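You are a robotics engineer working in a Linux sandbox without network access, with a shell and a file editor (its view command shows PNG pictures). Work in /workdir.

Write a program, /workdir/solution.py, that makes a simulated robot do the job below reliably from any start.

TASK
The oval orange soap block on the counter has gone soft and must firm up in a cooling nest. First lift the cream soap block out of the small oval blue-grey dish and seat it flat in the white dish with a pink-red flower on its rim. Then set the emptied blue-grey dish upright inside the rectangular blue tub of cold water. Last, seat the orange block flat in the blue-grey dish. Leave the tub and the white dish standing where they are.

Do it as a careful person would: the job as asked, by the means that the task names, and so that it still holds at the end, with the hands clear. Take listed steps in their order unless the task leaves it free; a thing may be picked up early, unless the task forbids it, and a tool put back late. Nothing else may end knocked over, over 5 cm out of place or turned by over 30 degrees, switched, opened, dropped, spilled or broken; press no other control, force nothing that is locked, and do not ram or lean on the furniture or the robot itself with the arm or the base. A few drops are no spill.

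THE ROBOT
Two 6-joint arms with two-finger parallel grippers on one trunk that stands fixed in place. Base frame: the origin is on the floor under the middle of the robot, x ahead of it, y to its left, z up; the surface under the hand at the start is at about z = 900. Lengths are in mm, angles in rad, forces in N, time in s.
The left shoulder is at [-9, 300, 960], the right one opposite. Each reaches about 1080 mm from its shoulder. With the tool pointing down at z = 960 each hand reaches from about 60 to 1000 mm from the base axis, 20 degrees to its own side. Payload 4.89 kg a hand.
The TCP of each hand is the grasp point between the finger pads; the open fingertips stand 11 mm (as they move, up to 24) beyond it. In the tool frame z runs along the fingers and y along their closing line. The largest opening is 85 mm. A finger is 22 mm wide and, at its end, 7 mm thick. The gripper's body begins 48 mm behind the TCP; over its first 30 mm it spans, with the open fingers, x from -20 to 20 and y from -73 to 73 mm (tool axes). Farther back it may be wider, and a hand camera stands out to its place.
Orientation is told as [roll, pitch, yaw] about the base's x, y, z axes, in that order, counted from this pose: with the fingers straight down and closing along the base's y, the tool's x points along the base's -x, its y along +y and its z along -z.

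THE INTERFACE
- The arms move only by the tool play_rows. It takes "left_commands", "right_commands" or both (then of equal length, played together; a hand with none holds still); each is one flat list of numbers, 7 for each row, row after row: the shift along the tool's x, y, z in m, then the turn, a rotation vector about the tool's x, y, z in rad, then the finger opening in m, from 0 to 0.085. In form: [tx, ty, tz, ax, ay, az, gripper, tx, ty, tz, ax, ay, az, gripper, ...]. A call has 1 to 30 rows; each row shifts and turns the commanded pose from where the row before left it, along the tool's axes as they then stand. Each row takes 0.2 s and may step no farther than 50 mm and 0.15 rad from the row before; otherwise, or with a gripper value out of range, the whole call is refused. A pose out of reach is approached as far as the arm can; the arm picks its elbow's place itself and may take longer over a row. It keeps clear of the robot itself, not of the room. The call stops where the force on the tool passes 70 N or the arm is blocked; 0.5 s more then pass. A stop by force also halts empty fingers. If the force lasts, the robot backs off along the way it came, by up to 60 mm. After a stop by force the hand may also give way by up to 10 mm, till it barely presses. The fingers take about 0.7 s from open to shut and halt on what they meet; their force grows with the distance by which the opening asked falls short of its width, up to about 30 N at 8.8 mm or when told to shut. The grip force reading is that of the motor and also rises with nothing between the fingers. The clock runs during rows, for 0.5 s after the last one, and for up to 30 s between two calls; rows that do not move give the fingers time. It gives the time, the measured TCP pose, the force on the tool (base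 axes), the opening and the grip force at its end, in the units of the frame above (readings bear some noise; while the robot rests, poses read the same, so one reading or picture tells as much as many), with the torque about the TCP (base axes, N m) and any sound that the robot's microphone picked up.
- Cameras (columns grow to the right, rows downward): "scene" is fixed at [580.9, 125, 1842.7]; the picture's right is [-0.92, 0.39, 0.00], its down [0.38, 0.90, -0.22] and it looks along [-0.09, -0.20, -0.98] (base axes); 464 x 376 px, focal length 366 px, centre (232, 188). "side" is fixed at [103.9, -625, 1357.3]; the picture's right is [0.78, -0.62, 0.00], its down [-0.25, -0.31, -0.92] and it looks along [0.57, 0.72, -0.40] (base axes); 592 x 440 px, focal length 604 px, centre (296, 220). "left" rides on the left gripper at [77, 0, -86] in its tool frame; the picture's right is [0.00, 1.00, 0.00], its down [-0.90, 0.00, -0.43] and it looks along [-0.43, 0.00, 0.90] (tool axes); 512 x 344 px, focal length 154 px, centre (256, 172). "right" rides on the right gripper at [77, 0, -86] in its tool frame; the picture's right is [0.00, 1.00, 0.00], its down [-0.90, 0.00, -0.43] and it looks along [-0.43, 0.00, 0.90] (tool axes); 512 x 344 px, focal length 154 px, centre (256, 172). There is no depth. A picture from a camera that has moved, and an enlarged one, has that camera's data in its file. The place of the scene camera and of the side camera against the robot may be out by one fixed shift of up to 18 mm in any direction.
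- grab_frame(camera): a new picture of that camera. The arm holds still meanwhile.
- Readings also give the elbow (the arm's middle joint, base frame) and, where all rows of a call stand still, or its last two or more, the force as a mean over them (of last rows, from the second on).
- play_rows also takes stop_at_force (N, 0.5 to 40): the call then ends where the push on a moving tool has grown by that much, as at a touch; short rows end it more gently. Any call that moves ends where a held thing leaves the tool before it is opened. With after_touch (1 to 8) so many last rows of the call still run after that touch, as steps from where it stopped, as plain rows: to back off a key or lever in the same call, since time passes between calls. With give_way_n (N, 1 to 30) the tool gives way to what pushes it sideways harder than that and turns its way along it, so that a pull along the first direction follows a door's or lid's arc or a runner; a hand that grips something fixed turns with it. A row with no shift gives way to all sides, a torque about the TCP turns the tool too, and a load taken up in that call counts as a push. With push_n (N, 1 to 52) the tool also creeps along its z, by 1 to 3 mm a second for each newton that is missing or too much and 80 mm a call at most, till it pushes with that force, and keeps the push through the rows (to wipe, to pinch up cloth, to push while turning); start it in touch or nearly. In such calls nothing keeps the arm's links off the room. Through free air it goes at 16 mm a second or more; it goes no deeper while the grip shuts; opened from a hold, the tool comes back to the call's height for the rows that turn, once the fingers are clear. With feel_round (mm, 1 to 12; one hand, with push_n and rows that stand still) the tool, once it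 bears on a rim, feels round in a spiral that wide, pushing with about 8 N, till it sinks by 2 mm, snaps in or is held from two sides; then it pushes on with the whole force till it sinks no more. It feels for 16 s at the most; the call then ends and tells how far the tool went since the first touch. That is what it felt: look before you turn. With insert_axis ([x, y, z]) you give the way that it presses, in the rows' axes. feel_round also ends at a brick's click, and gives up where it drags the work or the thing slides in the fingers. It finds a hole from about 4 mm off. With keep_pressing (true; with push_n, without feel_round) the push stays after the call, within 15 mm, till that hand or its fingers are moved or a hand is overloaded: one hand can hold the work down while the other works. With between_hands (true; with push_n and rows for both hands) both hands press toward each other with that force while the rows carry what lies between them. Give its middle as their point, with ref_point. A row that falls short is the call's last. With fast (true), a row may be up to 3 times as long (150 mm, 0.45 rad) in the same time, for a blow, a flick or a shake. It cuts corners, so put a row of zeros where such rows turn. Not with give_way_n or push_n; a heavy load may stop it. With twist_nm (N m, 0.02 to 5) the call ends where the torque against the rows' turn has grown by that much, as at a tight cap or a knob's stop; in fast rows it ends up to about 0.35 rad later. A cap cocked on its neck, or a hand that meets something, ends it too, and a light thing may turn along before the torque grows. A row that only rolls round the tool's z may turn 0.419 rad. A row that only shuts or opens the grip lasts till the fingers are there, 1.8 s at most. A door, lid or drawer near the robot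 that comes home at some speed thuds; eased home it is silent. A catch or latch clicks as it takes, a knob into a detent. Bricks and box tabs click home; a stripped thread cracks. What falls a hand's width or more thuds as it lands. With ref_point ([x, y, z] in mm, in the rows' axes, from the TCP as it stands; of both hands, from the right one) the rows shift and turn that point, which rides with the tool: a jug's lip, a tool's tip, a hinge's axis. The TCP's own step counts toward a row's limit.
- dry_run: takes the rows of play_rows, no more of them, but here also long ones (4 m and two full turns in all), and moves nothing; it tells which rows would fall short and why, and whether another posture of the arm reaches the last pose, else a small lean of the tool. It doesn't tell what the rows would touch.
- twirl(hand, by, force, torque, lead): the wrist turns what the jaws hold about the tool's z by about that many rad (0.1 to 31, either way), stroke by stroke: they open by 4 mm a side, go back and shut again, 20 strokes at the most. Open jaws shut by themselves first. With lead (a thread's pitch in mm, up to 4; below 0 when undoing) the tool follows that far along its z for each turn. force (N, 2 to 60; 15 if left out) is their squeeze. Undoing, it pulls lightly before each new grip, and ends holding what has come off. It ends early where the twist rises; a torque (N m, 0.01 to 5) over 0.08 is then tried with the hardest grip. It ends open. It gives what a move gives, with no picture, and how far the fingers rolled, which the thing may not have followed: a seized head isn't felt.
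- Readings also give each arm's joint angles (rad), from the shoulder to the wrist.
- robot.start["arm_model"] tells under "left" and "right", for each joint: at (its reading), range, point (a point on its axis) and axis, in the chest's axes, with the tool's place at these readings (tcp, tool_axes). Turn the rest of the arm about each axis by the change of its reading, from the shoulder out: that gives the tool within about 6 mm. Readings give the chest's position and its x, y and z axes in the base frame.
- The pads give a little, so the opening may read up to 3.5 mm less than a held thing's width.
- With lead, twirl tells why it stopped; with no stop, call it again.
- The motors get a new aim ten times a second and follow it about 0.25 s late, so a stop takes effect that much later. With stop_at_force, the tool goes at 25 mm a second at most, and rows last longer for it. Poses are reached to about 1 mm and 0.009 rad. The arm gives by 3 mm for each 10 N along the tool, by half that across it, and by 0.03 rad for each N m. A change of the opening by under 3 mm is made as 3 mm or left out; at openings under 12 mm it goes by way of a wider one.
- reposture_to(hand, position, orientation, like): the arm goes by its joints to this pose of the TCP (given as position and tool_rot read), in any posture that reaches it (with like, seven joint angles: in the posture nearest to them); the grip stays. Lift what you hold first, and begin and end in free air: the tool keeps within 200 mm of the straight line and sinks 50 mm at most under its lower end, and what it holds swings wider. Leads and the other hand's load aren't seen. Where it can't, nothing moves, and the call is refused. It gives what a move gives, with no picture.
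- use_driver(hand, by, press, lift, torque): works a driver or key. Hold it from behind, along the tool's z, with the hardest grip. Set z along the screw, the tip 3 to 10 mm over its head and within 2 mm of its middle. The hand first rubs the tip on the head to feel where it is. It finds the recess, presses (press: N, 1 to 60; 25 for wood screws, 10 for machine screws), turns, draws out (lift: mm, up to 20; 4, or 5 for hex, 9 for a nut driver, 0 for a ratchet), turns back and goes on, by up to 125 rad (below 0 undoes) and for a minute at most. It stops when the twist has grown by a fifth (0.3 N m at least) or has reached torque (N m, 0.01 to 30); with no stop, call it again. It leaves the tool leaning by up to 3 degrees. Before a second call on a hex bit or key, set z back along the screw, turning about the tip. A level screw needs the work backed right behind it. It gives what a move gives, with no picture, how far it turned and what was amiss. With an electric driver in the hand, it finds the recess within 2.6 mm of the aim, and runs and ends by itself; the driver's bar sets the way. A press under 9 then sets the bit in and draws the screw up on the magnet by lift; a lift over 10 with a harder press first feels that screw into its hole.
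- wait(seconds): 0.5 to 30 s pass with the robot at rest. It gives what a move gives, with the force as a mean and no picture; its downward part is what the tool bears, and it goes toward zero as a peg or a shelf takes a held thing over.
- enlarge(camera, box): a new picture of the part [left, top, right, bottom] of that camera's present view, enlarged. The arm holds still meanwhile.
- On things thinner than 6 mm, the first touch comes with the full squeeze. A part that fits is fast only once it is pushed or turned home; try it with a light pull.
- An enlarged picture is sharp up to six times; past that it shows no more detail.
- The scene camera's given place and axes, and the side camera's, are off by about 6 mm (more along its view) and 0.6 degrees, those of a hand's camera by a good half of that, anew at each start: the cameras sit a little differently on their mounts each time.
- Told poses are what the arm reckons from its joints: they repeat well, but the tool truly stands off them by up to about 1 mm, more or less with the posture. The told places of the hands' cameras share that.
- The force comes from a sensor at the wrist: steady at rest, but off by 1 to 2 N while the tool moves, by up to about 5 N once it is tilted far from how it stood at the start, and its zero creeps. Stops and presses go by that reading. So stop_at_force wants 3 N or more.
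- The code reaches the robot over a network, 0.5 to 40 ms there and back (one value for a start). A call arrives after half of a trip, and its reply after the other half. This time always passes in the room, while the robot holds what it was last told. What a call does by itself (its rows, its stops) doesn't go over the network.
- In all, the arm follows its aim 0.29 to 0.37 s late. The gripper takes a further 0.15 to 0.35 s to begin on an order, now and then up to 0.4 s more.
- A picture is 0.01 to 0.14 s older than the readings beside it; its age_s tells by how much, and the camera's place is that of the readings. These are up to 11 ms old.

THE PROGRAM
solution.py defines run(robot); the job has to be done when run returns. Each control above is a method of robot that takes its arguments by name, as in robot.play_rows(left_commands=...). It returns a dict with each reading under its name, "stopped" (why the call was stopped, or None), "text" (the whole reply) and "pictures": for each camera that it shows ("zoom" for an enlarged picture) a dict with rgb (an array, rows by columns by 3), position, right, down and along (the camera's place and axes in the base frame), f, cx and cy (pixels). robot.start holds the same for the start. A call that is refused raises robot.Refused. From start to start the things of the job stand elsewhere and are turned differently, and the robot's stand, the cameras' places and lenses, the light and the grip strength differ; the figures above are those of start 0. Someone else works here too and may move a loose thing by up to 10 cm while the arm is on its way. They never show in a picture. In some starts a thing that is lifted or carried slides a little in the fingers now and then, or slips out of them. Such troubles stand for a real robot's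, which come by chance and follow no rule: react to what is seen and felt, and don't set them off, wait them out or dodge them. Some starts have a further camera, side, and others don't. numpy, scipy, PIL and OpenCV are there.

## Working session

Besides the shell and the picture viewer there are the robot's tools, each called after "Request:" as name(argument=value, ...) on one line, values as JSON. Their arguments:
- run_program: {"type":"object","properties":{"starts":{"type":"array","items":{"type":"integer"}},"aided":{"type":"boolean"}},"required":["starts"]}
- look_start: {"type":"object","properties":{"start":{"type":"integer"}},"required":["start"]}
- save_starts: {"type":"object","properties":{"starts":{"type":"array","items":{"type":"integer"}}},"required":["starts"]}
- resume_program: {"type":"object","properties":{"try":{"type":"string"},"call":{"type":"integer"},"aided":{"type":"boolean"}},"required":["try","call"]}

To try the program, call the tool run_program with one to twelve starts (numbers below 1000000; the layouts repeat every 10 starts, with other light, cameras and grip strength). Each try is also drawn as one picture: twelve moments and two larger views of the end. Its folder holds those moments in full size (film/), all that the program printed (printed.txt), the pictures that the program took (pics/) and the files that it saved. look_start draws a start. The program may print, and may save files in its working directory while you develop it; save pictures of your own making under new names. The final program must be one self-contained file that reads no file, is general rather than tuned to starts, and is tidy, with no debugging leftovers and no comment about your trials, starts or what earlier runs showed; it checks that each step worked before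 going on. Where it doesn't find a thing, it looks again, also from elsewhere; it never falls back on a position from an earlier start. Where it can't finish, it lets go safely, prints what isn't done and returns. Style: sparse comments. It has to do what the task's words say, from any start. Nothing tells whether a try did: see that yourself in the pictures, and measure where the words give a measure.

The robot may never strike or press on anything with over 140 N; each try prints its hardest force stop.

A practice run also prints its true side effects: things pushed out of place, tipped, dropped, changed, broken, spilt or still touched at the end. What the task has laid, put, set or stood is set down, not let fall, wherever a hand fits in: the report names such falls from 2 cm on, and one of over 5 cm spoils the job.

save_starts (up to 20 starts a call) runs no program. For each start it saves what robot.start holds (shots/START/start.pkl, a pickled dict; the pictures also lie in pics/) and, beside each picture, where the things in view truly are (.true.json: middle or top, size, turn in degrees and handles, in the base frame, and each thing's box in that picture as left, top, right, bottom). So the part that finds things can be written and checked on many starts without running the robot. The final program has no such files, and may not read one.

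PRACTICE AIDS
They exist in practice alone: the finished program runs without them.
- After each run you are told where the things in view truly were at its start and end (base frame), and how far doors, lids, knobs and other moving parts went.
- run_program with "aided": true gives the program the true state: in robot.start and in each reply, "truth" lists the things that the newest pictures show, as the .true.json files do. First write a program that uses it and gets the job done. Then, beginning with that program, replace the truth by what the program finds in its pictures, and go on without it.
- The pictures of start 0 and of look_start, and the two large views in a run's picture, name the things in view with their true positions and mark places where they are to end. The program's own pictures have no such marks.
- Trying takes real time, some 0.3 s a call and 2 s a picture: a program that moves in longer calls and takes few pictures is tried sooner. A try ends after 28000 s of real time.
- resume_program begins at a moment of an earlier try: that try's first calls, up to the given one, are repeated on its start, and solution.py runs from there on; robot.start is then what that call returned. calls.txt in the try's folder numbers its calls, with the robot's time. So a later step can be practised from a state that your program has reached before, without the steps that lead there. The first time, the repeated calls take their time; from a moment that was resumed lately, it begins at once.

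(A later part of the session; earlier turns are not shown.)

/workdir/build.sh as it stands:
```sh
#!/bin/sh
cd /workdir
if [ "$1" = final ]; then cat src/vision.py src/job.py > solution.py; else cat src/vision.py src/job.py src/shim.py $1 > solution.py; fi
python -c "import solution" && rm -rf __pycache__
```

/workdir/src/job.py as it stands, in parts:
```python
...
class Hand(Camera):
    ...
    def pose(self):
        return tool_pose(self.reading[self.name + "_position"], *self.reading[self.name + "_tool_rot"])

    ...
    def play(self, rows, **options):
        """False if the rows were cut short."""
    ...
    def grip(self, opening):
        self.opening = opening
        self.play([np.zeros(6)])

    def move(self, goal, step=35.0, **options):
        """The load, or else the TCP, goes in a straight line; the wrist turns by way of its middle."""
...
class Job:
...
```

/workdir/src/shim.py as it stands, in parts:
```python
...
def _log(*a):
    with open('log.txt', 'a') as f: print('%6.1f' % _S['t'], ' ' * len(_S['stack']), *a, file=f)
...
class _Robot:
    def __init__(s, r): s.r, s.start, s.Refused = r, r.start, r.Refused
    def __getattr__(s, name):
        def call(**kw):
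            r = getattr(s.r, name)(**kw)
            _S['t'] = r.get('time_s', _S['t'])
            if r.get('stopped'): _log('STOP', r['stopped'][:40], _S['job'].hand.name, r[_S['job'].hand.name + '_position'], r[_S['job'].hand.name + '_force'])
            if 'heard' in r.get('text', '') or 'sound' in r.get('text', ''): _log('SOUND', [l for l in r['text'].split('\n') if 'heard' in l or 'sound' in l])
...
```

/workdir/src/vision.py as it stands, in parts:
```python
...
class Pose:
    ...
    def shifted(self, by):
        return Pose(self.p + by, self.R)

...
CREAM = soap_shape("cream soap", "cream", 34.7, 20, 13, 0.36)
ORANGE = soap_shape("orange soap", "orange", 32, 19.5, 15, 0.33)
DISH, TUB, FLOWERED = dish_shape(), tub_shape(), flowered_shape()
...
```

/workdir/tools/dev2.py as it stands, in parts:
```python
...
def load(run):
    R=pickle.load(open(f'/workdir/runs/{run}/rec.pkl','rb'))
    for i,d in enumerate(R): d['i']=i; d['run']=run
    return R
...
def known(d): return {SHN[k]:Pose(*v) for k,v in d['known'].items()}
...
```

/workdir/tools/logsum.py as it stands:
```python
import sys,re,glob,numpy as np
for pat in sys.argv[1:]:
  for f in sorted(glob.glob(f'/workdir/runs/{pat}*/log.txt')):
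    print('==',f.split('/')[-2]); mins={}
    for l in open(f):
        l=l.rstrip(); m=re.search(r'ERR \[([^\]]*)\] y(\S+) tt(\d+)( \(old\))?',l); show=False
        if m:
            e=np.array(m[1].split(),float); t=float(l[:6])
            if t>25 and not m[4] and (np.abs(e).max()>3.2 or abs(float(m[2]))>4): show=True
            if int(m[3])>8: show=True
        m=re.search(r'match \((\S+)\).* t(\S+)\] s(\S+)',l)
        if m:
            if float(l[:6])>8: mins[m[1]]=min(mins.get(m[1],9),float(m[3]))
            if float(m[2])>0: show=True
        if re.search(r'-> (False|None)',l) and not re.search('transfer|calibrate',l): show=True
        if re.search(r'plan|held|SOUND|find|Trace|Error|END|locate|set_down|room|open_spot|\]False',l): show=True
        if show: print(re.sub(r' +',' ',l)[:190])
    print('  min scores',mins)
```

Request:
run_program(starts=[21,36,29,28], aided=true)

```text
start 21: the program ran to its end; ended at 150 s after 126 calls; force stops 0; side effects: none; picture: runs/013_start21/film.png
truly, at the start (base frame, mm): milk soap bar middle [530.0, 120.0, 929.0], turned 178.0 degrees; flower dish top [451.0, 261.0, 906.0], turned -29.0 degrees; soap dish middle [530.0, 120.0, 914.0], turned 90.0 degrees; tablet tub top [511.0, -135.0, 904.0], turned -175.0 degrees; honey soap bar middle [590.0, -262.0, 915.0], turned 128.0 degrees; grey dish top [530.0, 120.0, 916.0], turned 90.0 degrees; laundry tablet tub middle [511.0, -135.0, 925.0], turned -175.0 degrees; clothes peg jaw middle [467.0, -348.0, 905.0], turned to -0.0 degrees (shut 0.0, open 11.0); clothes peg middle [472.0, -352.0, 905.0], turned -130.0 degrees; heated roller middle [629.0, -360.0, 929.0], turned -90.0 degrees; heated roller middle [752.0, -229.0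, 973.0], turned -90.0 degrees; heated roller middle [752.0, -283.0, 973.0], turned -90.0 degrees; flowered soap dish middle [451.0, 261.0, 912.0], turned -29.0 degrees; roller heater lid middle [778.0, -310.0, 1007.0], turned to -0.0 degrees (shut 0.0, open 100.0); heated roller middle [752.0, -337.0, 973.0], turned -90.0 degrees; make-up mirror head middle [819.0, 310.0, 1150.0], turned to 0.0 degrees (shut -35.0, open 35.0)
truly, at the end (base frame, mm): milk soap bar middle [450.0, 261.0, 919.0], turned -120.0 degrees; flower dish top [451.0, 261.0, 906.0], turned -29.0 degrees; soap dish middle [521.0, -134.0, 918.0], turned 95.0 degrees; tablet tub top [511.0, -135.0, 904.0], turned -175.0 degrees; honey soap bar middle [523.0, -133.0, 935.0], turned -178.0 degrees; grey dish top [521.0, -134.0, 920.0], turned 95.0 degrees; clothes peg jaw middle [467.0, -348.0, 905.0], turned to -0.0 degrees (shut 0.0, open 11.0); clothes peg middle [472.0, -352.0, 905.0], turned -130.0 degrees; make-up sponge middle [519.0, 420.0, 914.0]; clothes peg jaw middle [496.0, -451.0, 905.0], turned to -0.0 degrees (shut 0.0, open 11.0); clothes peg middle [502.0, -449.0, 905.0], turned -70.0 degrees; flowered soap dish middle [451.0, 261.0, 912.0], turned -29.0 degrees; heated roller middle [629.0, -360.0, 929.0], turned -90.0 degrees; face powder compact lid middle [599.0, 540.0, 915.0], turned to -0.0 degrees (shut 0.0, open 150.0); face powder compact middle [599.0, 540.0, 905.0], turned -78.0 degrees; laundry tablet tub middle [511.0, -135.0, 925.0], turned -175.0 degrees
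truly, parts that move: clothes peg jaw turns from 0 (shut) to 11 (open) degrees: -0 at the start, -0 to -0 on the way, -0 at the end; roller heater lid turns from 0 (shut) to 100 (open) degrees: -0 at the start, -0 to -0 on the way, -0 at the end; make-up mirror head turns from -35 (shut) to 35 (open) degrees: 0 at the start, 0 to 0 on the way, 0 at the end; clothes peg jaw turns from 0 (shut) to 11 (open) degrees: -0 at the start, -0 to -0 on the way, -0 at the end; clothes peg jaw turns from 0 (shut) to 11 (open) degrees: -0 at the start, -0 to -0 on the way, -0 at the end; roller heater switch turns from -7 (shut) to 7 (open) degrees: -7 at the start, -7 to -7 on the way, -7 at the end; face powder compact lid turns from 0 (shut) to 150 (open) degrees: -0 at the start, -0 to -0 on the way, -0 at the end; make-up mirror switch turns from -7 (shut) to 7 (open) degrees: -7 at the start, -7 to -7 on the way, -7 at the end
Done: cream soap into the flowered dish
Done: blue-grey dish into the blue tub
Done: orange soap into the blue-grey dish

start 36: the program ran to its end; ended at 155 s after 125 calls; force stops 0; side effects: none; picture: runs/013_start36/film.png
truly, at the start (base frame, mm): milk soap bar middle [530.0, 70.0, 929.0], turned 178.0 degrees; flower dish top [614.0, 217.0, 906.0], turned 39.0 degrees; soap dish middle [530.0, 70.0, 914.0], turned 90.0 degrees; tablet tub top [477.0, -114.0, 904.0], turned 119.0 degrees; honey soap bar middle [638.0, -308.0, 915.0], turned 170.0 degrees; grey dish top [530.0, 70.0, 916.0], turned 90.0 degrees; laundry tablet tub middle [477.0, -114.0, 925.0], turned 119.0 degrees; make-up mirror head middle [819.0, 260.0, 1150.0], turned to 0.0 degrees (shut -35.0, open 35.0); flowered soap dish middle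 [614.0, 217.0, 912.0], turned 39.0 degrees; make-up sponge middle [519.0, 370.0, 914.0]; heated roller middle [752.0, -279.0, 973.0], turned -90.0 degrees; heated roller middle [752.0, -333.0, 973.0], turned -90.0 degrees; clothes peg jaw middle [467.0, -398.0, 905.0], turned to -0.0 degrees (shut 0.0, open 11.0); clothes peg middle [472.0, -402.0, 905.0], turned -130.0 degrees; heated roller middle [629.0, -410.0, 929.0], turned -90.0 degrees; roller heater lid middle [778.0, -360.0, 1007.0], turned to -0.0 degrees (shut 0.0, open 100.0)
truly, at the end (base frame, mm): milk soap bar middle [614.0, 217.0, 919.0], turned 130.0 degrees; flower dish top [614.0, 217.0, 906.0], turned 39.0 degrees; soap dish middle [471.0, -104.0, 918.0], turned -151.0 degrees; tablet tub top [477.0, -114.0, 904.0], turned 119.0 degrees; honey soap bar middle [471.0, -103.0, 935.0], turned 122.0 degrees; grey dish top [471.0, -104.0, 920.0], turned -151.0 degrees; clothes peg jaw middle [467.0, -398.0, 905.0], turned to -0.0 degrees (shut 0.0, open 11.0); clothes peg middle [472.0, -402.0, 905.0], turned -130.0 degrees; make-up sponge middle [519.0, 370.0, 914.0]; clothes peg jaw middle [496.0, -501.0, 905.0], turned to -0.0 degrees (shut 0.0, open 11.0); clothes peg middle [502.0, -499.0, 905.0], turned -70.0 degrees; heated roller middle [629.0, -410.0, 929.0], turned -90.0 degrees; face powder compact lid middle [599.0, 490.0, 915.0], turned to -0.0 degrees (shut 0.0, open 150.0); mask spatula middle [498.0, 570.0, 902.0], turned -85.0 degrees; face powder compact middle [599.0, 490.0, 905.0], turned -78.0 degrees; flowered soap dish middle [614.0, 217.0, 912.0], turned 39.0 degrees
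truly, parts that move: make-up mirror head turns from -35 (shut) to 35 (open) degrees: 0 at the start, 0 to 0 on the way, 0 at the end; clothes peg jaw turns from 0 (shut) to 11 (open) degrees: -0 at the start, -0 to -0 on the way, -0 at the end; roller heater lid turns from 0 (shut) to 100 (open) degrees: -0 at the start, -0 to -0 on the way, -0 at the end; clothes peg jaw turns from 0 (shut) to 11 (open) degrees: -0 at the start, -0 to -0 on the way, -0 at the end; clothes peg jaw turns from 0 (shut) to 11 (open) degrees: -0 at the start, -0 to -0 on the way, -0 at the end; make-up mirror switch turns from -7 (shut) to 7 (open) degrees: -7 at the start, -7 to -7 on the way, -7 at the end; straightener top arm turns from 0 (shut) to 9 (open) degrees: 9 at the start, 9 to 9 on the way, 9 at the end; face powder compact lid turns from 0 (shut) to 150 (open) degrees: -0 at the start, -0 to -0 on the way, -0 at the end
Done: cream soap into the flowered dish
Done: blue-grey dish into the blue tub
Done: orange soap into the blue-grey dish

start 29: the program ran to its end; ended at 166 s after 138 calls; force stops 0; side effects: none; picture: runs/013_start29/film.png
truly, at the start (base frame, mm): milk soap bar middle [580.0, 70.0, 929.0], turned 178.0 degrees; flower dish top [682.0, 236.0, 906.0], turned 43.0 degrees; soap dish middle [580.0, 70.0, 914.0], turned 90.0 degrees; tablet tub top [526.0, -106.0, 904.0], turned 34.0 degrees; honey soap bar middle [670.0, -330.0, 915.0], turned -11.0 degrees; grey dish top [580.0, 70.0, 916.0], turned 90.0 degrees; make-up sponge middle [569.0, 370.0, 914.0]; laundry tablet tub middle [526.0, -106.0, 925.0], turned 34.0 degrees; flowered soap dish middle [682.0, 236.0, 912.0], turned 43.0 degrees; clothes peg jaw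 middle [517.0, -398.0, 905.0], turned to -0.0 degrees (shut 0.0, open 11.0); clothes peg middle [522.0, -402.0, 905.0], turned -130.0 degrees; make-up mirror head middle [869.0, 260.0, 1150.0], turned to 0.0 degrees (shut -35.0, open 35.0); heated roller middle [802.0, -279.0, 973.0], turned -90.0 degrees; face powder compact lid middle [649.0, 490.0, 915.0], turned to -0.0 degrees (shut 0.0, open 150.0); heated roller middle [679.0, -410.0, 929.0], turned -90.0 degrees; face powder compact middle [649.0, 490.0, 905.0], turned -78.0 degrees
truly, at the end (base frame, mm): milk soap bar middle [682.0, 236.0, 919.0], turned 134.0 degrees; flower dish top [682.0, 236.0, 906.0], turned 43.0 degrees; soap dish middle [535.0, -103.0, 918.0], turned 124.0 degrees; tablet tub top [526.0, -106.0, 904.0], turned 34.0 degrees; honey soap bar middle [535.0, -105.0, 935.0], turned 34.0 degrees; grey dish top [535.0, -103.0, 920.0], turned 124.0 degrees; clothes peg jaw middle [517.0, -398.0, 905.0], turned to -0.0 degrees (shut 0.0, open 11.0); clothes peg middle [522.0, -402.0, 905.0], turned -130.0 degrees; make-up sponge middle [569.0, 370.0, 914.0]; clothes peg jaw middle [546.0, -501.0, 905.0], turned to -0.0 degrees (shut 0.0, open 11.0); clothes peg middle [552.0, -499.0, 905.0], turned -70.0 degrees; mask spatula middle [548.0, 570.0, 902.0], turned -85.0 degrees; heated roller middle [679.0, -410.0, 929.0], turned -90.0 degrees; face powder compact lid middle [649.0, 490.0, 915.0], turned to -0.0 degrees (shut 0.0, open 150.0); face powder compact middle [649.0, 490.0, 905.0], turned -78.0 degrees; mixing cup middle [569.0, 640.0, 935.0], turned -90.0 degrees
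truly, parts that move: clothes peg jaw turns from 0 (shut) to 11 (open) degrees: -0 at the start, -0 to -0 on the way, -0 at the end; make-up mirror head turns from -35 (shut) to 35 (open) degrees: 0 at the start, 0 to 0 on the way, 0 at the end; face powder compact lid turns from 0 (shut) to 150 (open) degrees: -0 at the start, -0 to -0 on the way, -0 at the end; roller heater lid turns from 0 (shut) to 100 (open) degrees: -0 at the start, -0 to -0 on the way, -0 at the end; clothes peg jaw turns from 0 (shut) to 11 (open) degrees: -0 at the start, -0 to -0 on the way, -0 at the end; clothes peg jaw turns from 0 (shut) to 11 (open) degrees: -0 at the start, -0 to -0 on the way, -0 at the end; make-up mirror switch turns from -7 (shut) to 7 (open) degrees: -7 at the start, -7 to -7 on the way, -7 at the end; straightener top arm turns from 0 (shut) to 9 (open) degrees: 9 at the start, 9 to 9 on the way, 9 at the end
Done: cream soap into the flowered dish
Done: blue-grey dish into the blue tub
Done: orange soap into the blue-grey dish

start 28: the program ran to its end; ended at 173 s after 142 calls; force stops 0; side effects: none; picture: runs/013_start28/film.png
truly, at the start (base frame, mm): milk soap bar middle [480.0, 120.0, 929.0], turned 178.0 degrees; flower dish top [438.0, 316.0, 906.0], turned -82.0 degrees; soap dish middle [480.0, 120.0, 914.0], turned 90.0 degrees; tablet tub top [441.0, -32.0, 904.0], turned -56.0 degrees; honey soap bar middle [548.0, -221.0, 915.0], turned 12.0 degrees; grey dish top [480.0, 120.0, 916.0], turned 90.0 degrees; make-up mirror head middle [769.0, 310.0, 1150.0], turned to 0.0 degrees (shut -35.0, open 35.0); flowered soap dish middle [438.0, 316.0, 912.0], turned -82.0 degrees; make-up sponge middle [469.0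, 420.0, 914.0]; make-up mirror switch middle [723.0, 310.0, 925.0], turned to -7.0 degrees (shut -7.0, open 7.0); heated roller middle [702.0, -229.0, 973.0], turned -90.0 degrees; heated roller middle [702.0, -283.0, 973.0], turned -90.0 degrees; roller heater lid middle [728.0, -310.0, 1007.0], turned to -0.0 degrees (shut 0.0, open 100.0); make-up mirror middle [769.0, 310.0, 1025.0], turned -90.0 degrees; heated roller middle [579.0, -360.0, 929.0], turned -90.0 degrees; heated roller middle [702.0, -337.0, 973.0], turned -90.0 degrees
truly, at the end (base frame, mm): milk soap bar middle [438.0, 315.0, 919.0], turned -172.0 degrees; flower dish top [438.0, 316.0, 906.0], turned -82.0 degrees; soap dish middle [437.0, -27.0, 918.0], turned -147.0 degrees; tablet tub top [441.0, -32.0, 904.0], turned -56.0 degrees; honey soap bar middle [436.0, -26.0, 935.0], turned -57.0 degrees; grey dish top [437.0, -27.0, 920.0], turned -147.0 degrees; make-up sponge middle [469.0, 420.0, 914.0]; clothes peg middle [422.0, -352.0, 905.0], turned -130.0 degrees; clothes peg jaw middle [417.0, -348.0, 905.0], turned to -0.0 degrees (shut 0.0, open 11.0); flowered soap dish middle [438.0, 316.0, 912.0], turned -82.0 degrees; clothes peg middle [452.0, -449.0, 905.0], turned -70.0 degrees; clothes peg jaw middle [446.0, -451.0, 905.0], turned to -0.0 degrees (shut 0.0, open 11.0); heated roller middle [579.0, -360.0, 929.0], turned -90.0 degrees; face powder compact lid middle [549.0, 540.0, 915.0], turned to -0.0 degrees (shut 0.0, open 150.0); face powder compact middle [549.0, 540.0, 905.0], turned -78.0 degrees; make-up mirror head middle [769.0, 310.0, 1150.0], turned to 0.0 degrees (shut -35.0, open 35.0)
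truly, parts that move: make-up mirror head turns from -35 (shut) to 35 (open) degrees: 0 at the start, 0 to 0 on the way, 0 at the end; make-up mirror switch turns from -7 (shut) to 7 (open) degrees: -7 at the start, -7 to -7 on the way, -7 at the end; roller heater lid turns from 0 (shut) to 100 (open) degrees: -0 at the start, -0 to -0 on the way, -0 at the end; clothes peg jaw turns from 0 (shut) to 11 (open) degrees: -0 at the start, -0 to -0 on the way, -0 at the end; clothes peg jaw turns from 0 (shut) to 11 (open) degrees: -0 at the start, -0 to -0 on the way, -0 at the end; clothes peg jaw turns from 0 (shut) to 11 (open) degrees: -0 at the start, -0 to -0 on the way, -0 at the end; face powder compact lid turns from 0 (shut) to 150 (open) degrees: -0 at the start, -0 to -0 on the way, -0 at the end; straightener top arm turns from 0 (shut) to 9 (open) degrees: 9 at the start, 9 to 9 on the way, 9 at the end
Done: cream soap into the flowered dish
Done: blue-grey dish into the blue tub
Done: orange soap into the blue-grey dish
```

```bash
cd /workdir && r=$(ls runs | tail -1 | cut -c1-3) && python tools/logsum.py $r | cut -c1-170
```

```text
== 013_start21
 23.8 #16 plan (cream flowered) -> (G0 0.0) pick [0, 2, 529, 3] put [5, 22, 269, 0, 22, 5, 0, 269]
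 74.4 #33 plan (blue-grey blue) -> (G0 0.0) pick [4, 4, 7, 9] put [3, 11, 6, 10, 10, 6, 11, 3]
 111.2 #47 plan (orange blue-grey) -> (G2 3.1) pick [137, 270, 19, 12] put [0, 508, 3, 2, 508, 0, 2, 3]
 149.7 END cpu 15
  min scores {'flowered': 0.31, 'blue-grey': 0.36, 'cream': 0.54, 'blue': 0.68, 'orange': 0.66}
== 013_start28
 24.9 #16 plan (cream flowered) -> (G1 0.0) pick [0, 2, 514, 3] put [18, 467, 3, 20, 467, 18, 20, 3]
 63.5 #29 plan (blue-grey blue) -> (G3 3.1) pick [7, 7, 4, 4] put [4, 235, 247, 12, 12, 247, 235, 4]
 82.3 #33 check_load () -> True gap 5.7 [440.8 -22.9 964.2 y-56.0 t5.6]ERR [ 1.8 2.1 -4.6] y1.0 tt5
 84.0 #35 check_load () -> True gap 5.7 [437.5 -22.2 959.8 y-56.5 t0.1]ERR [ 0.6 2.8 -3.9] y0.5 tt1
 103.3 #39 match (blue) -> [447.7 -31.0 900.0 y123.6 t0.0] s0.65 e0.69 c0.93 v1.00 ERR [6.7 1. 0. ] y-0.4 tt0
 119.7 #47 plan (orange blue-grey) -> (G0 3.1) pick [4, 45, 493, 26] put [24, 1, 244, 2, 1, 24, 2, 244]
 125.6 #48 still_there (orange) -> False known ERR [ 94.9 -22.1 0. ] y0.8 tt0
 125.6 #48 pick (orange G0) -> None gap 47.1 [ 550.6 -220.9 973.4][0. 0. 0.2]
 131.9 #52 match (orange) -> [480.7 -204.2 915.0 y142.4 t0.0] s0.08 e0.18 c0.44 v0.78 ERR [25.7 -5.2 0. ] y-48.6 tt0
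 131.9 #54 find (orange) -> None gap 85.2 [ 550.3 -222. 1050.6][ 0. -0. 0.]
 133.7 #56 plan (orange blue-grey) -> (G0 3.1) pick [0, 3, 434, 2] put [22, 1, 246, 0, 1, 22, 0, 246]
 173.2 END cpu 16
  min scores {'flowered': 0.36, 'blue-grey': 0.31, 'cream': 0.53, 'blue': 0.65, 'orange': 0.08}
== 013_start29
 24.2 #16 plan (cream flowered) -> (G0 3.1) pick [0, 2, 535, 3] put [121, 1, 148, 1, 1, 121, 1, 148]
 74.7 #33 plan (blue-grey blue) -> (G0 0.0) pick [4, 4, 11, 11] put [4, 65, 40, 5, 5, 40, 65, 4]
 82.9 #34 still_there (blue-grey) -> False known ERR [-69.5 35.7 0.3] y-0.2 tt0
 82.9 #34 pick (blue-grey G0) -> None gap 19.8 [510.5 68.8 983.1][ 0.3 -0. -1.6]
 90.2 #37 match (blue-grey) -> [641.7 23.2 900.0 y23.2 t0.0] s0.08 e0.21 c0.38 v0.95 ERR [-16.3 -4.8 0.3] y23.2 tt0
 90.2 #39 find (blue-grey) -> None gap 85.1 [ 580.5 69.3 1049.4][-0. 0. -0.]
 91.8 #41 plan (blue-grey blue) -> (G0 0.0) pick [4, 4, 27, 21] put [4, 48, 40, 5, 5, 40, 48, 4]
 124.4 #52 match (blue-grey) -> [537.3 -104.0 904.0 y33.8 t0.0] s0.30 e0.35 c0.86 v1.00 ERR [ 3.3 -1. 0.3] y-0.2 tt0
 127.2 #55 plan (orange blue-grey) -> (G2 3.1) pick [584, 151, 56, 116] put [0, 232, 35, 1, 232, 0, 1, 35]
 142.8 #60 still_there (blue-grey) -> True known ERR [ 3.3 -1. 0.3] y-0.2 tt0
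 145.4 #62 still_there (blue-grey) -> True known ERR [ 3.3 -1. 0.3] y-0.2 tt0
 165.9 END cpu 16
  min scores {'flowered': 0.43, 'blue-grey': 0.08, 'cream': 0.56, 'blue': 0.6, 'orange': 0.66}
== 013_start36
 24.4 #16 plan (cream flowered) -> (G0 3.1) pick [0, 2, 518, 3] put [89, 1, 194, 0, 1, 89, 0, 194]
 75.3 #33 plan (blue-grey blue) -> (G0 0.0) pick [3, 4, 7, 7] put [4, 274, 288, 8, 8, 288, 274, 4]
 112.1 #47 plan (orange blue-grey) -> (G2 0.0) pick [589, 211, 50, 208] put [18, 1, 250, 0, 1, 18, 0, 250]
 154.7 END cpu 15
  min scores {'flowered': 0.23, 'blue-grey': 0.24, 'cream': 0.46, 'blue': 0.61, 'orange': 0.67}
```

```bash
cd /workdir && awk '$2>114 && $2<123' runs/012_start21/calls.txt
```

```text
93 115.2 s play_rows
94 115.2 s enlarge
95 116.5 s play_rows
96 118.8 s play_rows
97 118.8 s enlarge
98 119.1 s enlarge
99 119.5 s grab_frame
100 121.3 s play_rows
101 121.3 s enlarge
102 121.5 s grab_frame
```

Request:
resume_program(try="012_start21", call=97, aided=true)

```text
start 21: the program crashed; ended at 119 s after 0 calls; force stops 0; side effects: none; picture: runs/014_start21/film.png
truly, at the start (base frame, mm): milk soap bar middle [530.0, 120.0, 929.0], turned 178.0 degrees; flower dish top [451.0, 261.0, 906.0], turned -29.0 degrees; soap dish middle [530.0, 120.0, 914.0], turned 90.0 degrees; tablet tub top [511.0, -135.0, 904.0], turned -175.0 degrees; honey soap bar middle [590.0, -262.0, 915.0], turned 128.0 degrees; grey dish top [530.0, 120.0, 916.0], turned 90.0 degrees; laundry tablet tub middle [511.0, -135.0, 925.0], turned -175.0 degrees; clothes peg jaw middle [467.0, -348.0, 905.0], turned to -0.0 degrees (shut 0.0, open 11.0); clothes peg middle [472.0, -352.0, 905.0], turned -130.0 degrees; heated roller middle [629.0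, -360.0, 929.0], turned -90.0 degrees; heated roller middle [752.0, -229.0, 973.0], turned -90.0 degrees; heated roller middle [752.0, -283.0, 973.0], turned -90.0 degrees; flowered soap dish middle [451.0, 261.0, 912.0], turned -29.0 degrees; roller heater lid middle [778.0, -310.0, 1007.0], turned to -0.0 degrees (shut 0.0, open 100.0); heated roller middle [752.0, -337.0, 973.0], turned -90.0 degrees; make-up mirror head middle [819.0, 310.0, 1150.0], turned to 0.0 degrees (shut -35.0, open 35.0)
truly, at the end (base frame, mm): milk soap bar middle [451.0, 262.0, 919.0], turned -120.0 degrees; flower dish top [451.0, 261.0, 906.0], turned -29.0 degrees; soap dish middle [522.0, -134.0, 918.0], turned 95.0 degrees; tablet tub top [511.0, -135.0, 904.0], turned -175.0 degrees; honey soap bar middle [670.0, -264.0, 915.0], turned 128.0 degrees; grey dish top [522.0, -134.0, 920.0], turned 95.0 degrees; laundry tablet tub middle [511.0, -135.0, 925.0], turned -175.0 degrees; clothes peg jaw middle [467.0, -348.0, 905.0], turned to -0.0 degrees (shut 0.0, open 11.0); clothes peg middle [472.0, -352.0, 905.0], turned -130.0 degrees; heated roller middle [752.0, -229.0, 973.0], turned -90.0 degrees; straightener top arm middle [723.0, 10.0, 945.0], turned to 9.0 degrees (shut 0.0, open 9.0); heated roller middle [629.0, -360.0, 929.0], turned -90.0 degrees; heated roller middle [752.0, -283.0, 973.0], turned -90.0 degrees; make-up sponge middle [519.0, 420.0, 914.0]; flowered soap dish middle [451.0, 261.0, 912.0], turned -29.0 degrees; heated roller middle [806.0, -229.0, 973.0], turned -90.0 degrees
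truly, parts that move: clothes peg jaw turns from 0 (shut) to 11 (open) degrees: -0 at the start, -0 to -0 on the way, -0 at the end; roller heater lid turns from 0 (shut) to 100 (open) degrees: -0 at the start, -0 to -0 on the way, -0 at the end; make-up mirror head turns from -35 (shut) to 35 (open) degrees: 0 at the start, 0 to 0 on the way, 0 at the end; clothes peg jaw turns from 0 (shut) to 11 (open) degrees: -0 at the start, -0 to -0 on the way, -0 at the end; clothes peg jaw turns from 0 (shut) to 11 (open) degrees: -0 at the start, -0 to -0 on the way, -0 at the end; roller heater switch turns from -7 (shut) to 7 (open) degrees: -7 at the start, -7 to -7 on the way, -7 at the end; face powder compact lid turns from 0 (shut) to 150 (open) degrees: -0 at the start, -0 to -0 on the way, -0 at the end; make-up mirror switch turns from -7 (shut) to 7 (open) degrees: -7 at the start, -7 to -7 on the way, -7 at the end
Traceback (most recent call last):
  File "solution.py", line 1114, in run
    try: _run(_Robot(robot))
         ~~~~^^^^^^^^^^^^^^^
  File "solution.py", line 1029, in run
    job = Job(robot)
  File "solution.py", line 1110, in _i
    def _i(self, robot): _S['job'] = self; _init(self, robot)
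                                           ~~~~~^^^^^^^^^^^^^
  File "solution.py", line 662, in __init__
    self.scene = Camera(robot, "scene")
                 ~~~~~~^^^^^^^^^^^^^^^^
  File "solution.py", line 492, in __init__
    self.first = View(robot.start["pictures"][name], np.zeros(2, np.float32))
                      ~~~~~~~~~~~~~~~~~~~~~~~^^^^^^
KeyError: 'scene'
```

```bash
cd /workdir && r=$(ls runs | tail -1 | cut -c1-3) && python tools/logsum.py $r | cut -c1-170; grep -h "pick\|STOP" runs/${r}_*/log.txt | grep -v plan | cut -c1-150
```

```text
== 014_start21
 0.0 Traceback (most recent call last):
KeyError: 'scene'
 0.0 END cpu 0
  min scores {}
```

```bash
cd /workdir && python - <<'EOF'
s=open('src/shim.py').read()
a="    def __init__(s, r): s.r, s.start, s.Refused = r, r.start, r.Refused\n"
b="""    def __init__(s, r):
        s.r, s.start, s.Refused = r, r.start, r.Refused
        if not all(c in r.start.get('pictures', {}) for c in ('scene', 'left', 'right')):
            pics = {c: r.grab_frame(camera=c)['pictures'][c] for c in ('scene', 'left', 'right')}
            s.start = dict(r.wait(seconds=0.5), pictures=pics)
"""
if a in s: open('src/shim.py','w').write(s.replace(a,b))
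EOF
./build.sh; grep -c "seconds=0.5" solution.py
```

```text
1
```

Request:
resume_program(try="012_start21", call=97, aided=true)

```text
start 21: the program ran to its end; ended at 326 s after 167 calls; force stops 0; side effects: none; picture: runs/015_start21/film.png
truly, at the start (base frame, mm): milk soap bar middle [530.0, 120.0, 929.0], turned 178.0 degrees; flower dish top [451.0, 261.0, 906.0], turned -29.0 degrees; soap dish middle [530.0, 120.0, 914.0], turned 90.0 degrees; tablet tub top [511.0, -135.0, 904.0], turned -175.0 degrees; honey soap bar middle [590.0, -262.0, 915.0], turned 128.0 degrees; grey dish top [530.0, 120.0, 916.0], turned 90.0 degrees; laundry tablet tub middle [511.0, -135.0, 925.0], turned -175.0 degrees; clothes peg jaw middle [467.0, -348.0, 905.0], turned to -0.0 degrees (shut 0.0, open 11.0); clothes peg middle [472.0, -352.0, 905.0], turned -130.0 degrees; heated roller middle [629.0, -360.0, 929.0], turned -90.0 degrees; heated roller middle [752.0, -229.0, 973.0], turned -90.0 degrees; heated roller middle [752.0, -283.0, 973.0], turned -90.0 degrees; flowered soap dish middle [451.0, 261.0, 912.0], turned -29.0 degrees; roller heater lid middle [778.0, -310.0, 1007.0], turned to -0.0 degrees (shut 0.0, open 100.0); heated roller middle [752.0, -337.0, 973.0], turned -90.0 degrees; make-up mirror head middle [819.0, 310.0, 1150.0], turned to 0.0 degrees (shut -35.0, open 35.0)
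truly, at the end (base frame, mm): milk soap bar middle [450.0, 261.0, 919.0], turned -120.0 degrees; flower dish top [451.0, 261.0, 906.0], turned -29.0 degrees; soap dish middle [518.0, -134.0, 918.0], turned -85.0 degrees; tablet tub top [510.0, -135.0, 904.0], turned -175.0 degrees; honey soap bar middle [519.0, -134.0, 935.0], turned -178.0 degrees; grey dish top [518.0, -134.0, 920.0], turned -85.0 degrees; clothes peg jaw middle [467.0, -348.0, 905.0], turned to -0.0 degrees (shut 0.0, open 11.0); clothes peg middle [472.0, -352.0, 905.0], turned -130.0 degrees; make-up sponge middle [519.0, 420.0, 914.0]; clothes peg jaw middle [496.0, -451.0, 905.0], turned to -0.0 degrees (shut 0.0, open 11.0); clothes peg middle [502.0, -449.0, 905.0], turned -70.0 degrees; flowered soap dish middle [451.0, 261.0, 912.0], turned -29.0 degrees; heated roller middle [629.0, -360.0, 929.0], turned -90.0 degrees; face powder compact lid middle [599.0, 540.0, 915.0], turned to -0.0 degrees (shut 0.0, open 150.0); face powder compact middle [599.0, 540.0, 905.0], turned -78.0 degrees; laundry tablet tub middle [510.0, -135.0, 925.0], turned -175.0 degrees
truly, parts that move: clothes peg jaw turns from 0 (shut) to 11 (open) degrees: -0 at the start, -0 to -0 on the way, -0 at the end; roller heater lid turns from 0 (shut) to 100 (open) degrees: -0 at the start, -0 to -0 on the way, -0 at the end; make-up mirror head turns from -35 (shut) to 35 (open) degrees: 0 at the start, 0 to 0 on the way, 0 at the end; straightener top arm turns from 0 (shut) to 9 (open) degrees: 9 at the start, 9 to 9 on the way, 9 at the end; clothes peg jaw turns from 0 (shut) to 11 (open) degrees: -0 at the start, -0 to -0 on the way, -0 at the end; clothes peg jaw turns from 0 (shut) to 11 (open) degrees: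 -0 at the start, -0 to -0 on the way, -0 at the end; roller heater switch turns from -7 (shut) to 7 (open) degrees: -7 at the start, -7 to -7 on the way, -7 at the end; face powder compact lid turns from 0 (shut) to 150 (open) degrees: -0 at the start, -0 to -0 on the way, -0 at the end
Done: cream soap into the flowered dish
Done: blue-grey dish into the blue tub
Done: orange soap into the blue-grey dish
```

```bash
cd /workdir && r=$(ls runs | tail -1 | cut -c1-3) && python tools/logsum.py $r | cut -c1-170; grep -h "pick\|STOP" runs/${r}_*/log.txt | grep -v plan | cut -c1-150
```

```text
== 015_start21
 124.1 #4 match (flowered) -> [446.7 265.8 900.0 y61.3 t0.0] s0.39 e0.51 c0.77 v1.00 ERR [-4.3 4.8 0. ] y0.3 tt0
 124.1 #5 match (blue-grey) -> [519.7 -128.4 904.0 y4.5 t0.0] s0.35 e0.47 c0.76 v1.00 ERR [-2.3 5.6 0.3] y-0.5 tt0
 124.1 #6 match (cream) -> [448.1 267.5 919.0 y58.5 t0.0] s0.57 e0.60 c0.95 v1.00 ERR [-2.9 5.5 0. ] y-1.5 tt0
 129.4 #8 match (flowered) -> [448.7 265.6 900.0 y61.5 t0.0] s0.31 e0.42 c0.74 v1.00 ERR [-2.3 4.6 0. ] y0.5 tt0
 150.2 #16 plan (cream flowered) -> (G0 0.0) pick [7, 255, 30, 0] put [5, 22, 269, 0, 22, 5, 0, 269]
 198.5 #35 plan (blue-grey blue) -> (G0 0.0) pick [3, 6, 97, 100] put [3, 13, 6, 10, 10, 6, 13, 3]
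 212.8 STOP stopped in row 7 (right hand): the held right [464.4, -135.8, 1022.4] [-0.2, -0.3, 1.0]
 212.8 #37 check_load () -> False gap 0.0 [522.2 -132.0 982.8 y3.0 t0.5]ERR [ 0.2 1.9 79.1] y-2.0 tt0
 212.8 #37 place (blue G0) -> False gap 0.0 [ 464.4 -135.8 1022.4][ 0.3 0. -1.5]
 219.1 #41 plan (blue-grey blue) -> (G2 3.1) pick [45, 46, 6, 15] put [5, 13, 6, 10, 10, 6, 13, 5]
 258.0 #55 plan (orange blue-grey) -> (G3 0.0) pick [499, 576, 333, 312] put [0, 513, 3, 2, 513, 0, 2, 3]
 258.0 #55 open_spot (orange Gskew) -> [540.9 -264.4 915.0 y128.2 t0.0]
 280.5 #57 set_down () -> None gap 56.0 [ 537.7 -265.1 928.8][-0. -0.4 -0.1]
 283.1 #57 make_room (orange) -> None gap 64.8 [ 521.9 -263.1 970.8][-0. -0.4 -0.1]
 287.9 #62 plan (orange blue-grey) -> (G2 3.1) pick [89, 190, 1, 2] put [0, 513, 3, 2, 513, 0, 2, 3]
 326.0 END cpu 20
  min scores {'blue': 0.65, 'flowered': 0.31, 'blue-grey': 0.35, 'cream': 0.57, 'orange': 0.55}
 161.5   #18 pick (cream G0) -> True gap 39.5 [452.3 261.7 933.1][-0. -0.  1.]
 173.1     STOP stopped in row 7 (left hand): the force  left [450.3, 261.5, 935.5] [-0.3, 0.6, 0.8]
 210.9   #37 pick (blue-grey G0) -> True gap 7.2 [ 464.4 -136.3  944.4][ 0.3  0.  -1.5]
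 212.8    STOP stopped in row 7 (right hand): the held  right [464.4, -135.8, 1022.4] [-0.2, -0.3, 1.0]
 231.2   #43 pick (blue-grey G2) -> True gap 5.5 [ 556.6 -117.3  944.4][-0.3 -0.  -1.4]
 246.5     STOP stopped in row 9 (right hand): the force right [459.5, -139.0, 948.8] [-0.2, -0.8, 0.7]
 269.6    #57 pick (orange Gskew) -> True gap 56.5 [ 665.1 -264.7  928.6][-0.  -0.4 -0.1]
 280.5     STOP stopped in row 30 (right hand): the forc right [537.7, -265.1, 928.8] [0.5, -0.2, 1.3]
 298.6   #64 pick (orange G2) -> True gap 38.0 [ 541.3 -266.   929.1][ 0.  -0.  -0.9]
 309.6     STOP stopped in row 7 (right hand): the force right [517.6, -133.8, 950.0] [0.1, -0.6, 0.7]
```

```bash
cd /workdir && cat > src/stage_drop.py <<'EOF'

# staged drops near the rim of each vessel (development only)
_lower = Job.lower
_dropped = {}
def _staged(self, vessel, place):
    hand = self.hand; thing = hand.load[0]
    if thing in _dropped or thing not in _WHICH: return _lower(self, vessel, place)
    _dropped[thing] = 1
    rng = np.random.default_rng(int(1e4 * abs(hand.correction).sum()) + len(_dropped))
    way = (self.known[thing].p - self.known[vessel].p) * [1, 1, 0]; way /= np.linalg.norm(way)
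    d = rng.uniform(*{CREAM: (25, 65), DISH: (25, 90), ORANGE: (22, 70)}[thing])
    hand.move(hand.pose.shifted(way * d), 22.0)
    squeeze = hand.opening
    hand.grip(hand.gap + 12); hand.play([np.zeros(6)] * 5); hand.grip(squeeze)
    _log('SOUND staged drop', thing.name, round(d))
    return False
Job.lower = _staged
_WHICH = (CREAM, ORANGE)
EOF
./build.sh src/stage_drop.py
```

```text
(no output)
```

Request:
run_program(starts=[41,44,45,47], aided=true)

```text
start 41: the program ran to its end; ended at 353 s after 266 calls; force stops 0; side effects: none; picture: runs/016_start41/film.png
truly, at the start (base frame, mm): milk soap bar middle [530.0, 120.0, 929.0], turned 178.0 degrees; flower dish top [451.0, 261.0, 906.0], turned -29.0 degrees; soap dish middle [530.0, 120.0, 914.0], turned 90.0 degrees; tablet tub top [511.0, -135.0, 904.0], turned -175.0 degrees; honey soap bar middle [590.0, -262.0, 915.0], turned 128.0 degrees; grey dish top [530.0, 120.0, 916.0], turned 90.0 degrees; laundry tablet tub middle [511.0, -135.0, 925.0], turned -175.0 degrees; flowered soap dish middle [451.0, 261.0, 912.0], turned -29.0 degrees; clothes peg jaw middle [467.0, -348.0, 905.0], turned to -0.0 degrees (shut 0.0, open 11.0); clothes peg middle [472.0, -352.0, 905.0], turned -130.0 degrees; heated roller middle [629.0, -360.0, 929.0], turned -90.0 degrees; make-up sponge middle [519.0, 420.0, 914.0]; heated roller middle [752.0, -229.0, 973.0], turned -90.0 degrees; heated roller middle [752.0, -283.0, 973.0], turned -90.0 degrees; roller heater lid middle [778.0, -310.0, 1007.0], turned to -0.0 degrees (shut 0.0, open 100.0); clothes peg middle [502.0, -449.0, 905.0], turned -70.0 degrees
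truly, at the end (base frame, mm): milk soap bar middle [452.0, 260.0, 919.0], turned 59.0 degrees; flower dish top [452.0, 261.0, 906.0], turned -30.0 degrees; soap dish middle [524.0, -136.0, 918.0], turned 89.0 degrees; tablet tub top [511.0, -132.0, 904.0], turned -175.0 degrees; honey soap bar middle [524.0, -137.0, 935.0], turned 7.0 degrees; grey dish top [524.0, -136.0, 920.0], turned 89.0 degrees; clothes peg jaw middle [467.0, -348.0, 905.0], turned to -0.0 degrees (shut 0.0, open 11.0); clothes peg middle [472.0, -352.0, 905.0], turned -130.0 degrees; make-up sponge middle [519.0, 420.0, 914.0]; clothes peg jaw middle [496.0, -451.0, 905.0], turned to -0.0 degrees (shut 0.0, open 11.0); clothes peg middle [502.0, -449.0, 905.0], turned -70.0 degrees; flowered soap dish middle [452.0, 261.0, 912.0], turned -30.0 degrees; heated roller middle [629.0, -360.0, 929.0], turned -90.0 degrees; face powder compact lid middle [599.0, 540.0, 915.0], turned to -0.0 degrees (shut 0.0, open 150.0); face powder compact middle [599.0, 540.0, 905.0], turned -78.0 degrees; mask spatula middle [498.0, 620.0, 902.0], turned -85.0 degrees
truly, parts that move: clothes peg jaw turns from 0 (shut) to 11 (open) degrees: -0 at the start, -0 to -0 on the way, -0 at the end; roller heater lid turns from 0 (shut) to 100 (open) degrees: -0 at the start, -0 to -0 on the way, -0 at the end; make-up mirror head turns from -35 (shut) to 35 (open) degrees: 0 at the start, 0 to 0 on the way, 0 at the end; clothes peg jaw turns from 0 (shut) to 11 (open) degrees: -0 at the start, -0 to -0 on the way, -0 at the end; clothes peg jaw turns from 0 (shut) to 11 (open) degrees: -0 at the start, -0 to -0 on the way, -0 at the end; roller heater switch turns from -7 (shut) to 7 (open) degrees: -7 at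 the start, -7 to -7 on the way, -7 at the end; face powder compact lid turns from 0 (shut) to 150 (open) degrees: -0 at the start, -0 to -0 on the way, -0 at the end; make-up mirror switch turns from -7 (shut) to 7 (open) degrees: -7 at the start, -7 to -7 on the way, -7 at the end
Done: cream soap into the flowered dish
Done: blue-grey dish into the blue tub
Done: orange soap into the blue-grey dish

start 44: the program ran to its end; ended at 327 s after 253 calls; force stops 0; side effects: none; picture: runs/016_start44/film.png
truly, at the start (base frame, mm): milk soap bar middle [530.0, 20.0, 929.0], turned 178.0 degrees; flower dish top [638.0, 293.0, 906.0], turned 113.0 degrees; soap dish middle [530.0, 20.0, 914.0], turned 90.0 degrees; tablet tub top [490.0, -126.0, 904.0], turned -91.0 degrees; honey soap bar middle [430.0, -347.0, 915.0], turned -10.0 degrees; grey dish top [530.0, 20.0, 916.0], turned 90.0 degrees; make-up sponge middle [519.0, 320.0, 914.0]; flowered soap dish middle [638.0, 293.0, 912.0], turned 113.0 degrees; make-up mirror head middle [819.0, 210.0, 1150.0], turned to 0.0 degrees (shut -35.0, open 35.0); laundry tablet tub middle [490.0, -126.0, 925.0], turned -91.0 degrees; make-up mirror switch middle [773.0, 210.0, 925.0], turned to -7.0 degrees (shut -7.0, open 7.0); make-up mirror middle [819.0, 210.0, 1025.0], turned -90.0 degrees; heated roller middle [752.0, -329.0, 973.0], turned -90.0 degrees; face powder compact lid middle [599.0, 440.0, 915.0], turned to -0.0 degrees (shut 0.0, open 150.0); straightener top arm middle [723.0, -90.0, 945.0], turned to 9.0 degrees (shut 0.0, open 9.0); face powder compact middle [599.0, 440.0, 905.0], turned -78.0 degrees
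truly, at the end (base frame, mm): 
truly, parts that move: make-up mirror head turns from -35 (shut) to 35 (open) degrees: 0 at the start, 0 to 0 on the way, 0 at the end; make-up mirror switch turns from -7 (shut) to 7 (open) degrees: -7 at the start, -7 to -7 on the way, -7 at the end; face powder compact lid turns from 0 (shut) to 150 (open) degrees: -0 at the start, -0 to -0 on the way, -0 at the end; straightener top arm turns from 0 (shut) to 9 (open) degrees: 9 at the start, 9 to 9 on the way, 9 at the end; clothes peg jaw turns from 0 (shut) to 11 (open) degrees: -0 at the start, -0 to -0 on the way, -0 at the end; clothes peg jaw turns from 0 (shut) to 11 (open) degrees: -0 at the start, -0 to -0 on the way, -0 at the end; clothes peg jaw turns from 0 (shut) to 11 (open) degrees: -0 at the start, -0 to -0 on the way, -0 at the end; hair straightener switch turns from -7 (shut) to 7 (open) degrees: -7 at the start, -7 to -7 on the way, -7 at the end
Done: cream soap into the flowered dish
Done: blue-grey dish into the blue tub
Done: orange soap into the blue-grey dish

start 45: the program ran to its end; ended at 371 s after 300 calls; force stops 0; side effects: none; picture: runs/016_start45/film.png
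truly, at the start (base frame, mm): milk soap bar middle [480.0, 20.0, 929.0], turned 178.0 degrees; flower dish top [563.0, 210.0, 906.0], turned -61.0 degrees; soap dish middle [480.0, 20.0, 914.0], turned 90.0 degrees; tablet tub top [438.0, -140.0, 904.0], turned -87.0 degrees; honey soap bar middle [505.0, -403.0, 915.0], turned -105.0 degrees; grey dish top [480.0, 20.0, 916.0], turned 90.0 degrees; laundry tablet tub middle [438.0, -140.0, 925.0], turned -87.0 degrees; heated roller middle [702.0, -329.0, 973.0], turned -90.0 degrees; heated roller middle [702.0, -383.0, 973.0], turned -90.0 degrees; roller heater lid middle [728.0, -410.0, 1007.0], turned to -0.0 degrees (shut 0.0, open 100.0); straightener top arm middle [673.0, -90.0, 945.0], turned to 9.0 degrees (shut 0.0, open 9.0); make-up mirror head middle [769.0, 210.0, 1150.0], turned to 0.0 degrees (shut -35.0, open 35.0); heated roller middle [756.0, -329.0, 973.0], turned -90.0 degrees; heated roller middle [579.0, -460.0, 929.0], turned -90.0 degrees; flowered soap dish middle [563.0, 210.0, 912.0], turned -61.0 degrees; heated roller middle [702.0, -437.0, 973.0], turned -90.0 degrees
truly, at the end (base frame, mm): milk soap bar middle [566.0, 208.0, 919.0], turned 31.0 degrees; flower dish top [563.0, 210.0, 906.0], turned -61.0 degrees; soap dish middle [446.0, -154.0, 918.0], turned -8.0 degrees; tablet tub top [437.0, -140.0, 904.0], turned -87.0 degrees; honey soap bar middle [445.0, -155.0, 935.0], turned -97.0 degrees; grey dish top [446.0, -154.0, 920.0], turned -8.0 degrees; make-up sponge middle [469.0, 320.0, 914.0]; clothes peg jaw middle [417.0, -448.0, 905.0], turned to -0.0 degrees (shut 0.0, open 11.0); clothes peg middle [422.0, -452.0, 905.0], turned -130.0 degrees; face powder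 compact lid middle [549.0, 440.0, 915.0], turned to -0.0 degrees (shut 0.0, open 150.0); heated roller middle [579.0, -460.0, 929.0], turned -90.0 degrees; face powder compact middle [549.0, 440.0, 905.0], turned -78.0 degrees; mask spatula middle [448.0, 520.0, 902.0], turned -85.0 degrees; clothes peg middle [452.0, -549.0, 905.0], turned -70.0 degrees; clothes peg jaw middle [446.0, -551.0, 905.0], turned to -0.0 degrees (shut 0.0, open 11.0); mixing cup middle [469.0, 590.0, 935.0], turned -90.0 degrees
truly, parts that move: roller heater lid turns from 0 (shut) to 100 (open) degrees: -0 at the start, -0 to -0 on the way, -0 at the end; straightener top arm turns from 0 (shut) to 9 (open) degrees: 9 at the start, 9 to 9 on the way, 9 at the end; make-up mirror head turns from -35 (shut) to 35 (open) degrees: 0 at the start, -2.1 to 0 on the way, -2.1 at the end; make-up mirror switch turns from -7 (shut) to 7 (open) degrees: -7 at the start, -7 to -7 on the way, -7 at the end; face powder compact lid turns from 0 (shut) to 150 (open) degrees: -0 at the start, -0 to -0 on the way, -0 at the end; clothes peg jaw turns from 0 (shut) to 11 (open) degrees: -0 at the start, -0 to -0 on the way, -0 at the end; clothes peg jaw turns from 0 (shut) to 11 (open) degrees: -0 at the start, -0 to -0 on the way, -0 at the end; clothes peg jaw turns from 0 (shut) to 11 (open) degrees: -0 at the start, -0 to -0 on the way, -0 at the end
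Done: cream soap into the flowered dish
Done: blue-grey dish into the blue tub
Done: orange soap into the blue-grey dish

start 47: the program ran to its end; ended at 295 s after 223 calls; force stops 0; side effects: none; picture: runs/016_start47/film.png
truly, at the start (base frame, mm): milk soap bar middle [580.0, 70.0, 929.0], turned 178.0 degrees; flower dish top [625.0, 211.0, 906.0], turned 47.0 degrees; soap dish middle [580.0, 70.0, 914.0], turned 90.0 degrees; tablet tub top [500.0, -79.0, 904.0], turned 98.0 degrees; honey soap bar middle [593.0, -218.0, 915.0], turned -45.0 degrees; grey dish top [580.0, 70.0, 916.0], turned 90.0 degrees; laundry tablet tub middle [500.0, -79.0, 925.0], turned 98.0 degrees; flowered soap dish middle [625.0, 211.0, 912.0], turned 47.0 degrees; make-up sponge middle [569.0, 370.0, 914.0]; heated roller middle [802.0, -279.0, 973.0], turned -90.0 degrees; straightener top arm middle [773.0, -40.0, 945.0], turned to 9.0 degrees (shut 0.0, open 9.0); heated roller middle [802.0, -333.0, 973.0], turned -90.0 degrees; heated roller middle [679.0, -410.0, 929.0], turned -90.0 degrees; heated roller middle [856.0, -279.0, 973.0], turned -90.0 degrees; roller heater lid middle [828.0, -360.0, 1007.0], turned to -0.0 degrees (shut 0.0, open 100.0); clothes peg jaw middle [517.0, -398.0, 905.0], turned to -0.0 degrees (shut 0.0, open 11.0)
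truly, at the end (base frame, mm): milk soap bar middle [624.0, 211.0, 919.0], turned -42.0 degrees; flower dish top [624.0, 210.0, 906.0], turned 49.0 degrees; soap dish middle [512.0, -98.0, 918.0], turned 21.0 degrees; tablet tub top [501.0, -83.0, 904.0], turned 98.0 degrees; honey soap bar middle [510.0, -98.0, 935.0], turned -69.0 degrees; grey dish top [512.0, -98.0, 920.0], turned 21.0 degrees; clothes peg jaw middle [517.0, -398.0, 905.0], turned to -0.0 degrees (shut 0.0, open 11.0); clothes peg middle [522.0, -402.0, 905.0], turned -130.0 degrees; make-up sponge middle [569.0, 370.0, 914.0]; clothes peg jaw middle [546.0, -501.0, 905.0], turned to -0.0 degrees (shut 0.0, open 11.0); clothes peg middle [552.0, -499.0, 905.0], turned -70.0 degrees; mask spatula middle [548.0, 570.0, 902.0], turned -85.0 degrees; heated roller middle [679.0, -410.0, 929.0], turned -90.0 degrees; face powder compact lid middle [649.0, 490.0, 915.0], turned to -0.0 degrees (shut 0.0, open 150.0); face powder compact middle [649.0, 490.0, 905.0], turned -78.0 degrees; flowered soap dish middle [624.0, 210.0, 912.0], turned 49.0 degrees
truly, parts that move: straightener top arm turns from 0 (shut) to 9 (open) degrees: 9 at the start, 9 to 9 on the way, 9 at the end; roller heater lid turns from 0 (shut) to 100 (open) degrees: -0 at the start, -0 to -0 on the way, -0 at the end; clothes peg jaw turns from 0 (shut) to 11 (open) degrees: -0 at the start, -0 to -0 on the way, -0 at the end; make-up mirror head turns from -35 (shut) to 35 (open) degrees: 0 at the start, 0 to 0 on the way, 0 at the end; clothes peg jaw turns from 0 (shut) to 11 (open) degrees: -0 at the start, -0 to -0 on the way, -0 at the end; clothes peg jaw turns from 0 (shut) to 11 (open) degrees: -0 at the start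, -0 to -0 on the way, -0 at the end; face powder compact lid turns from 0 (shut) to 150 (open) degrees: -0 at the start, -0 to -0 on the way, -0 at the end; make-up mirror switch turns from -7 (shut) to 7 (open) degrees: -7 at the start, -7 to -7 on the way, -7 at the end
Done: cream soap into the flowered dish
Done: blue-grey dish into the blue tub
Done: orange soap into the blue-grey dish
```

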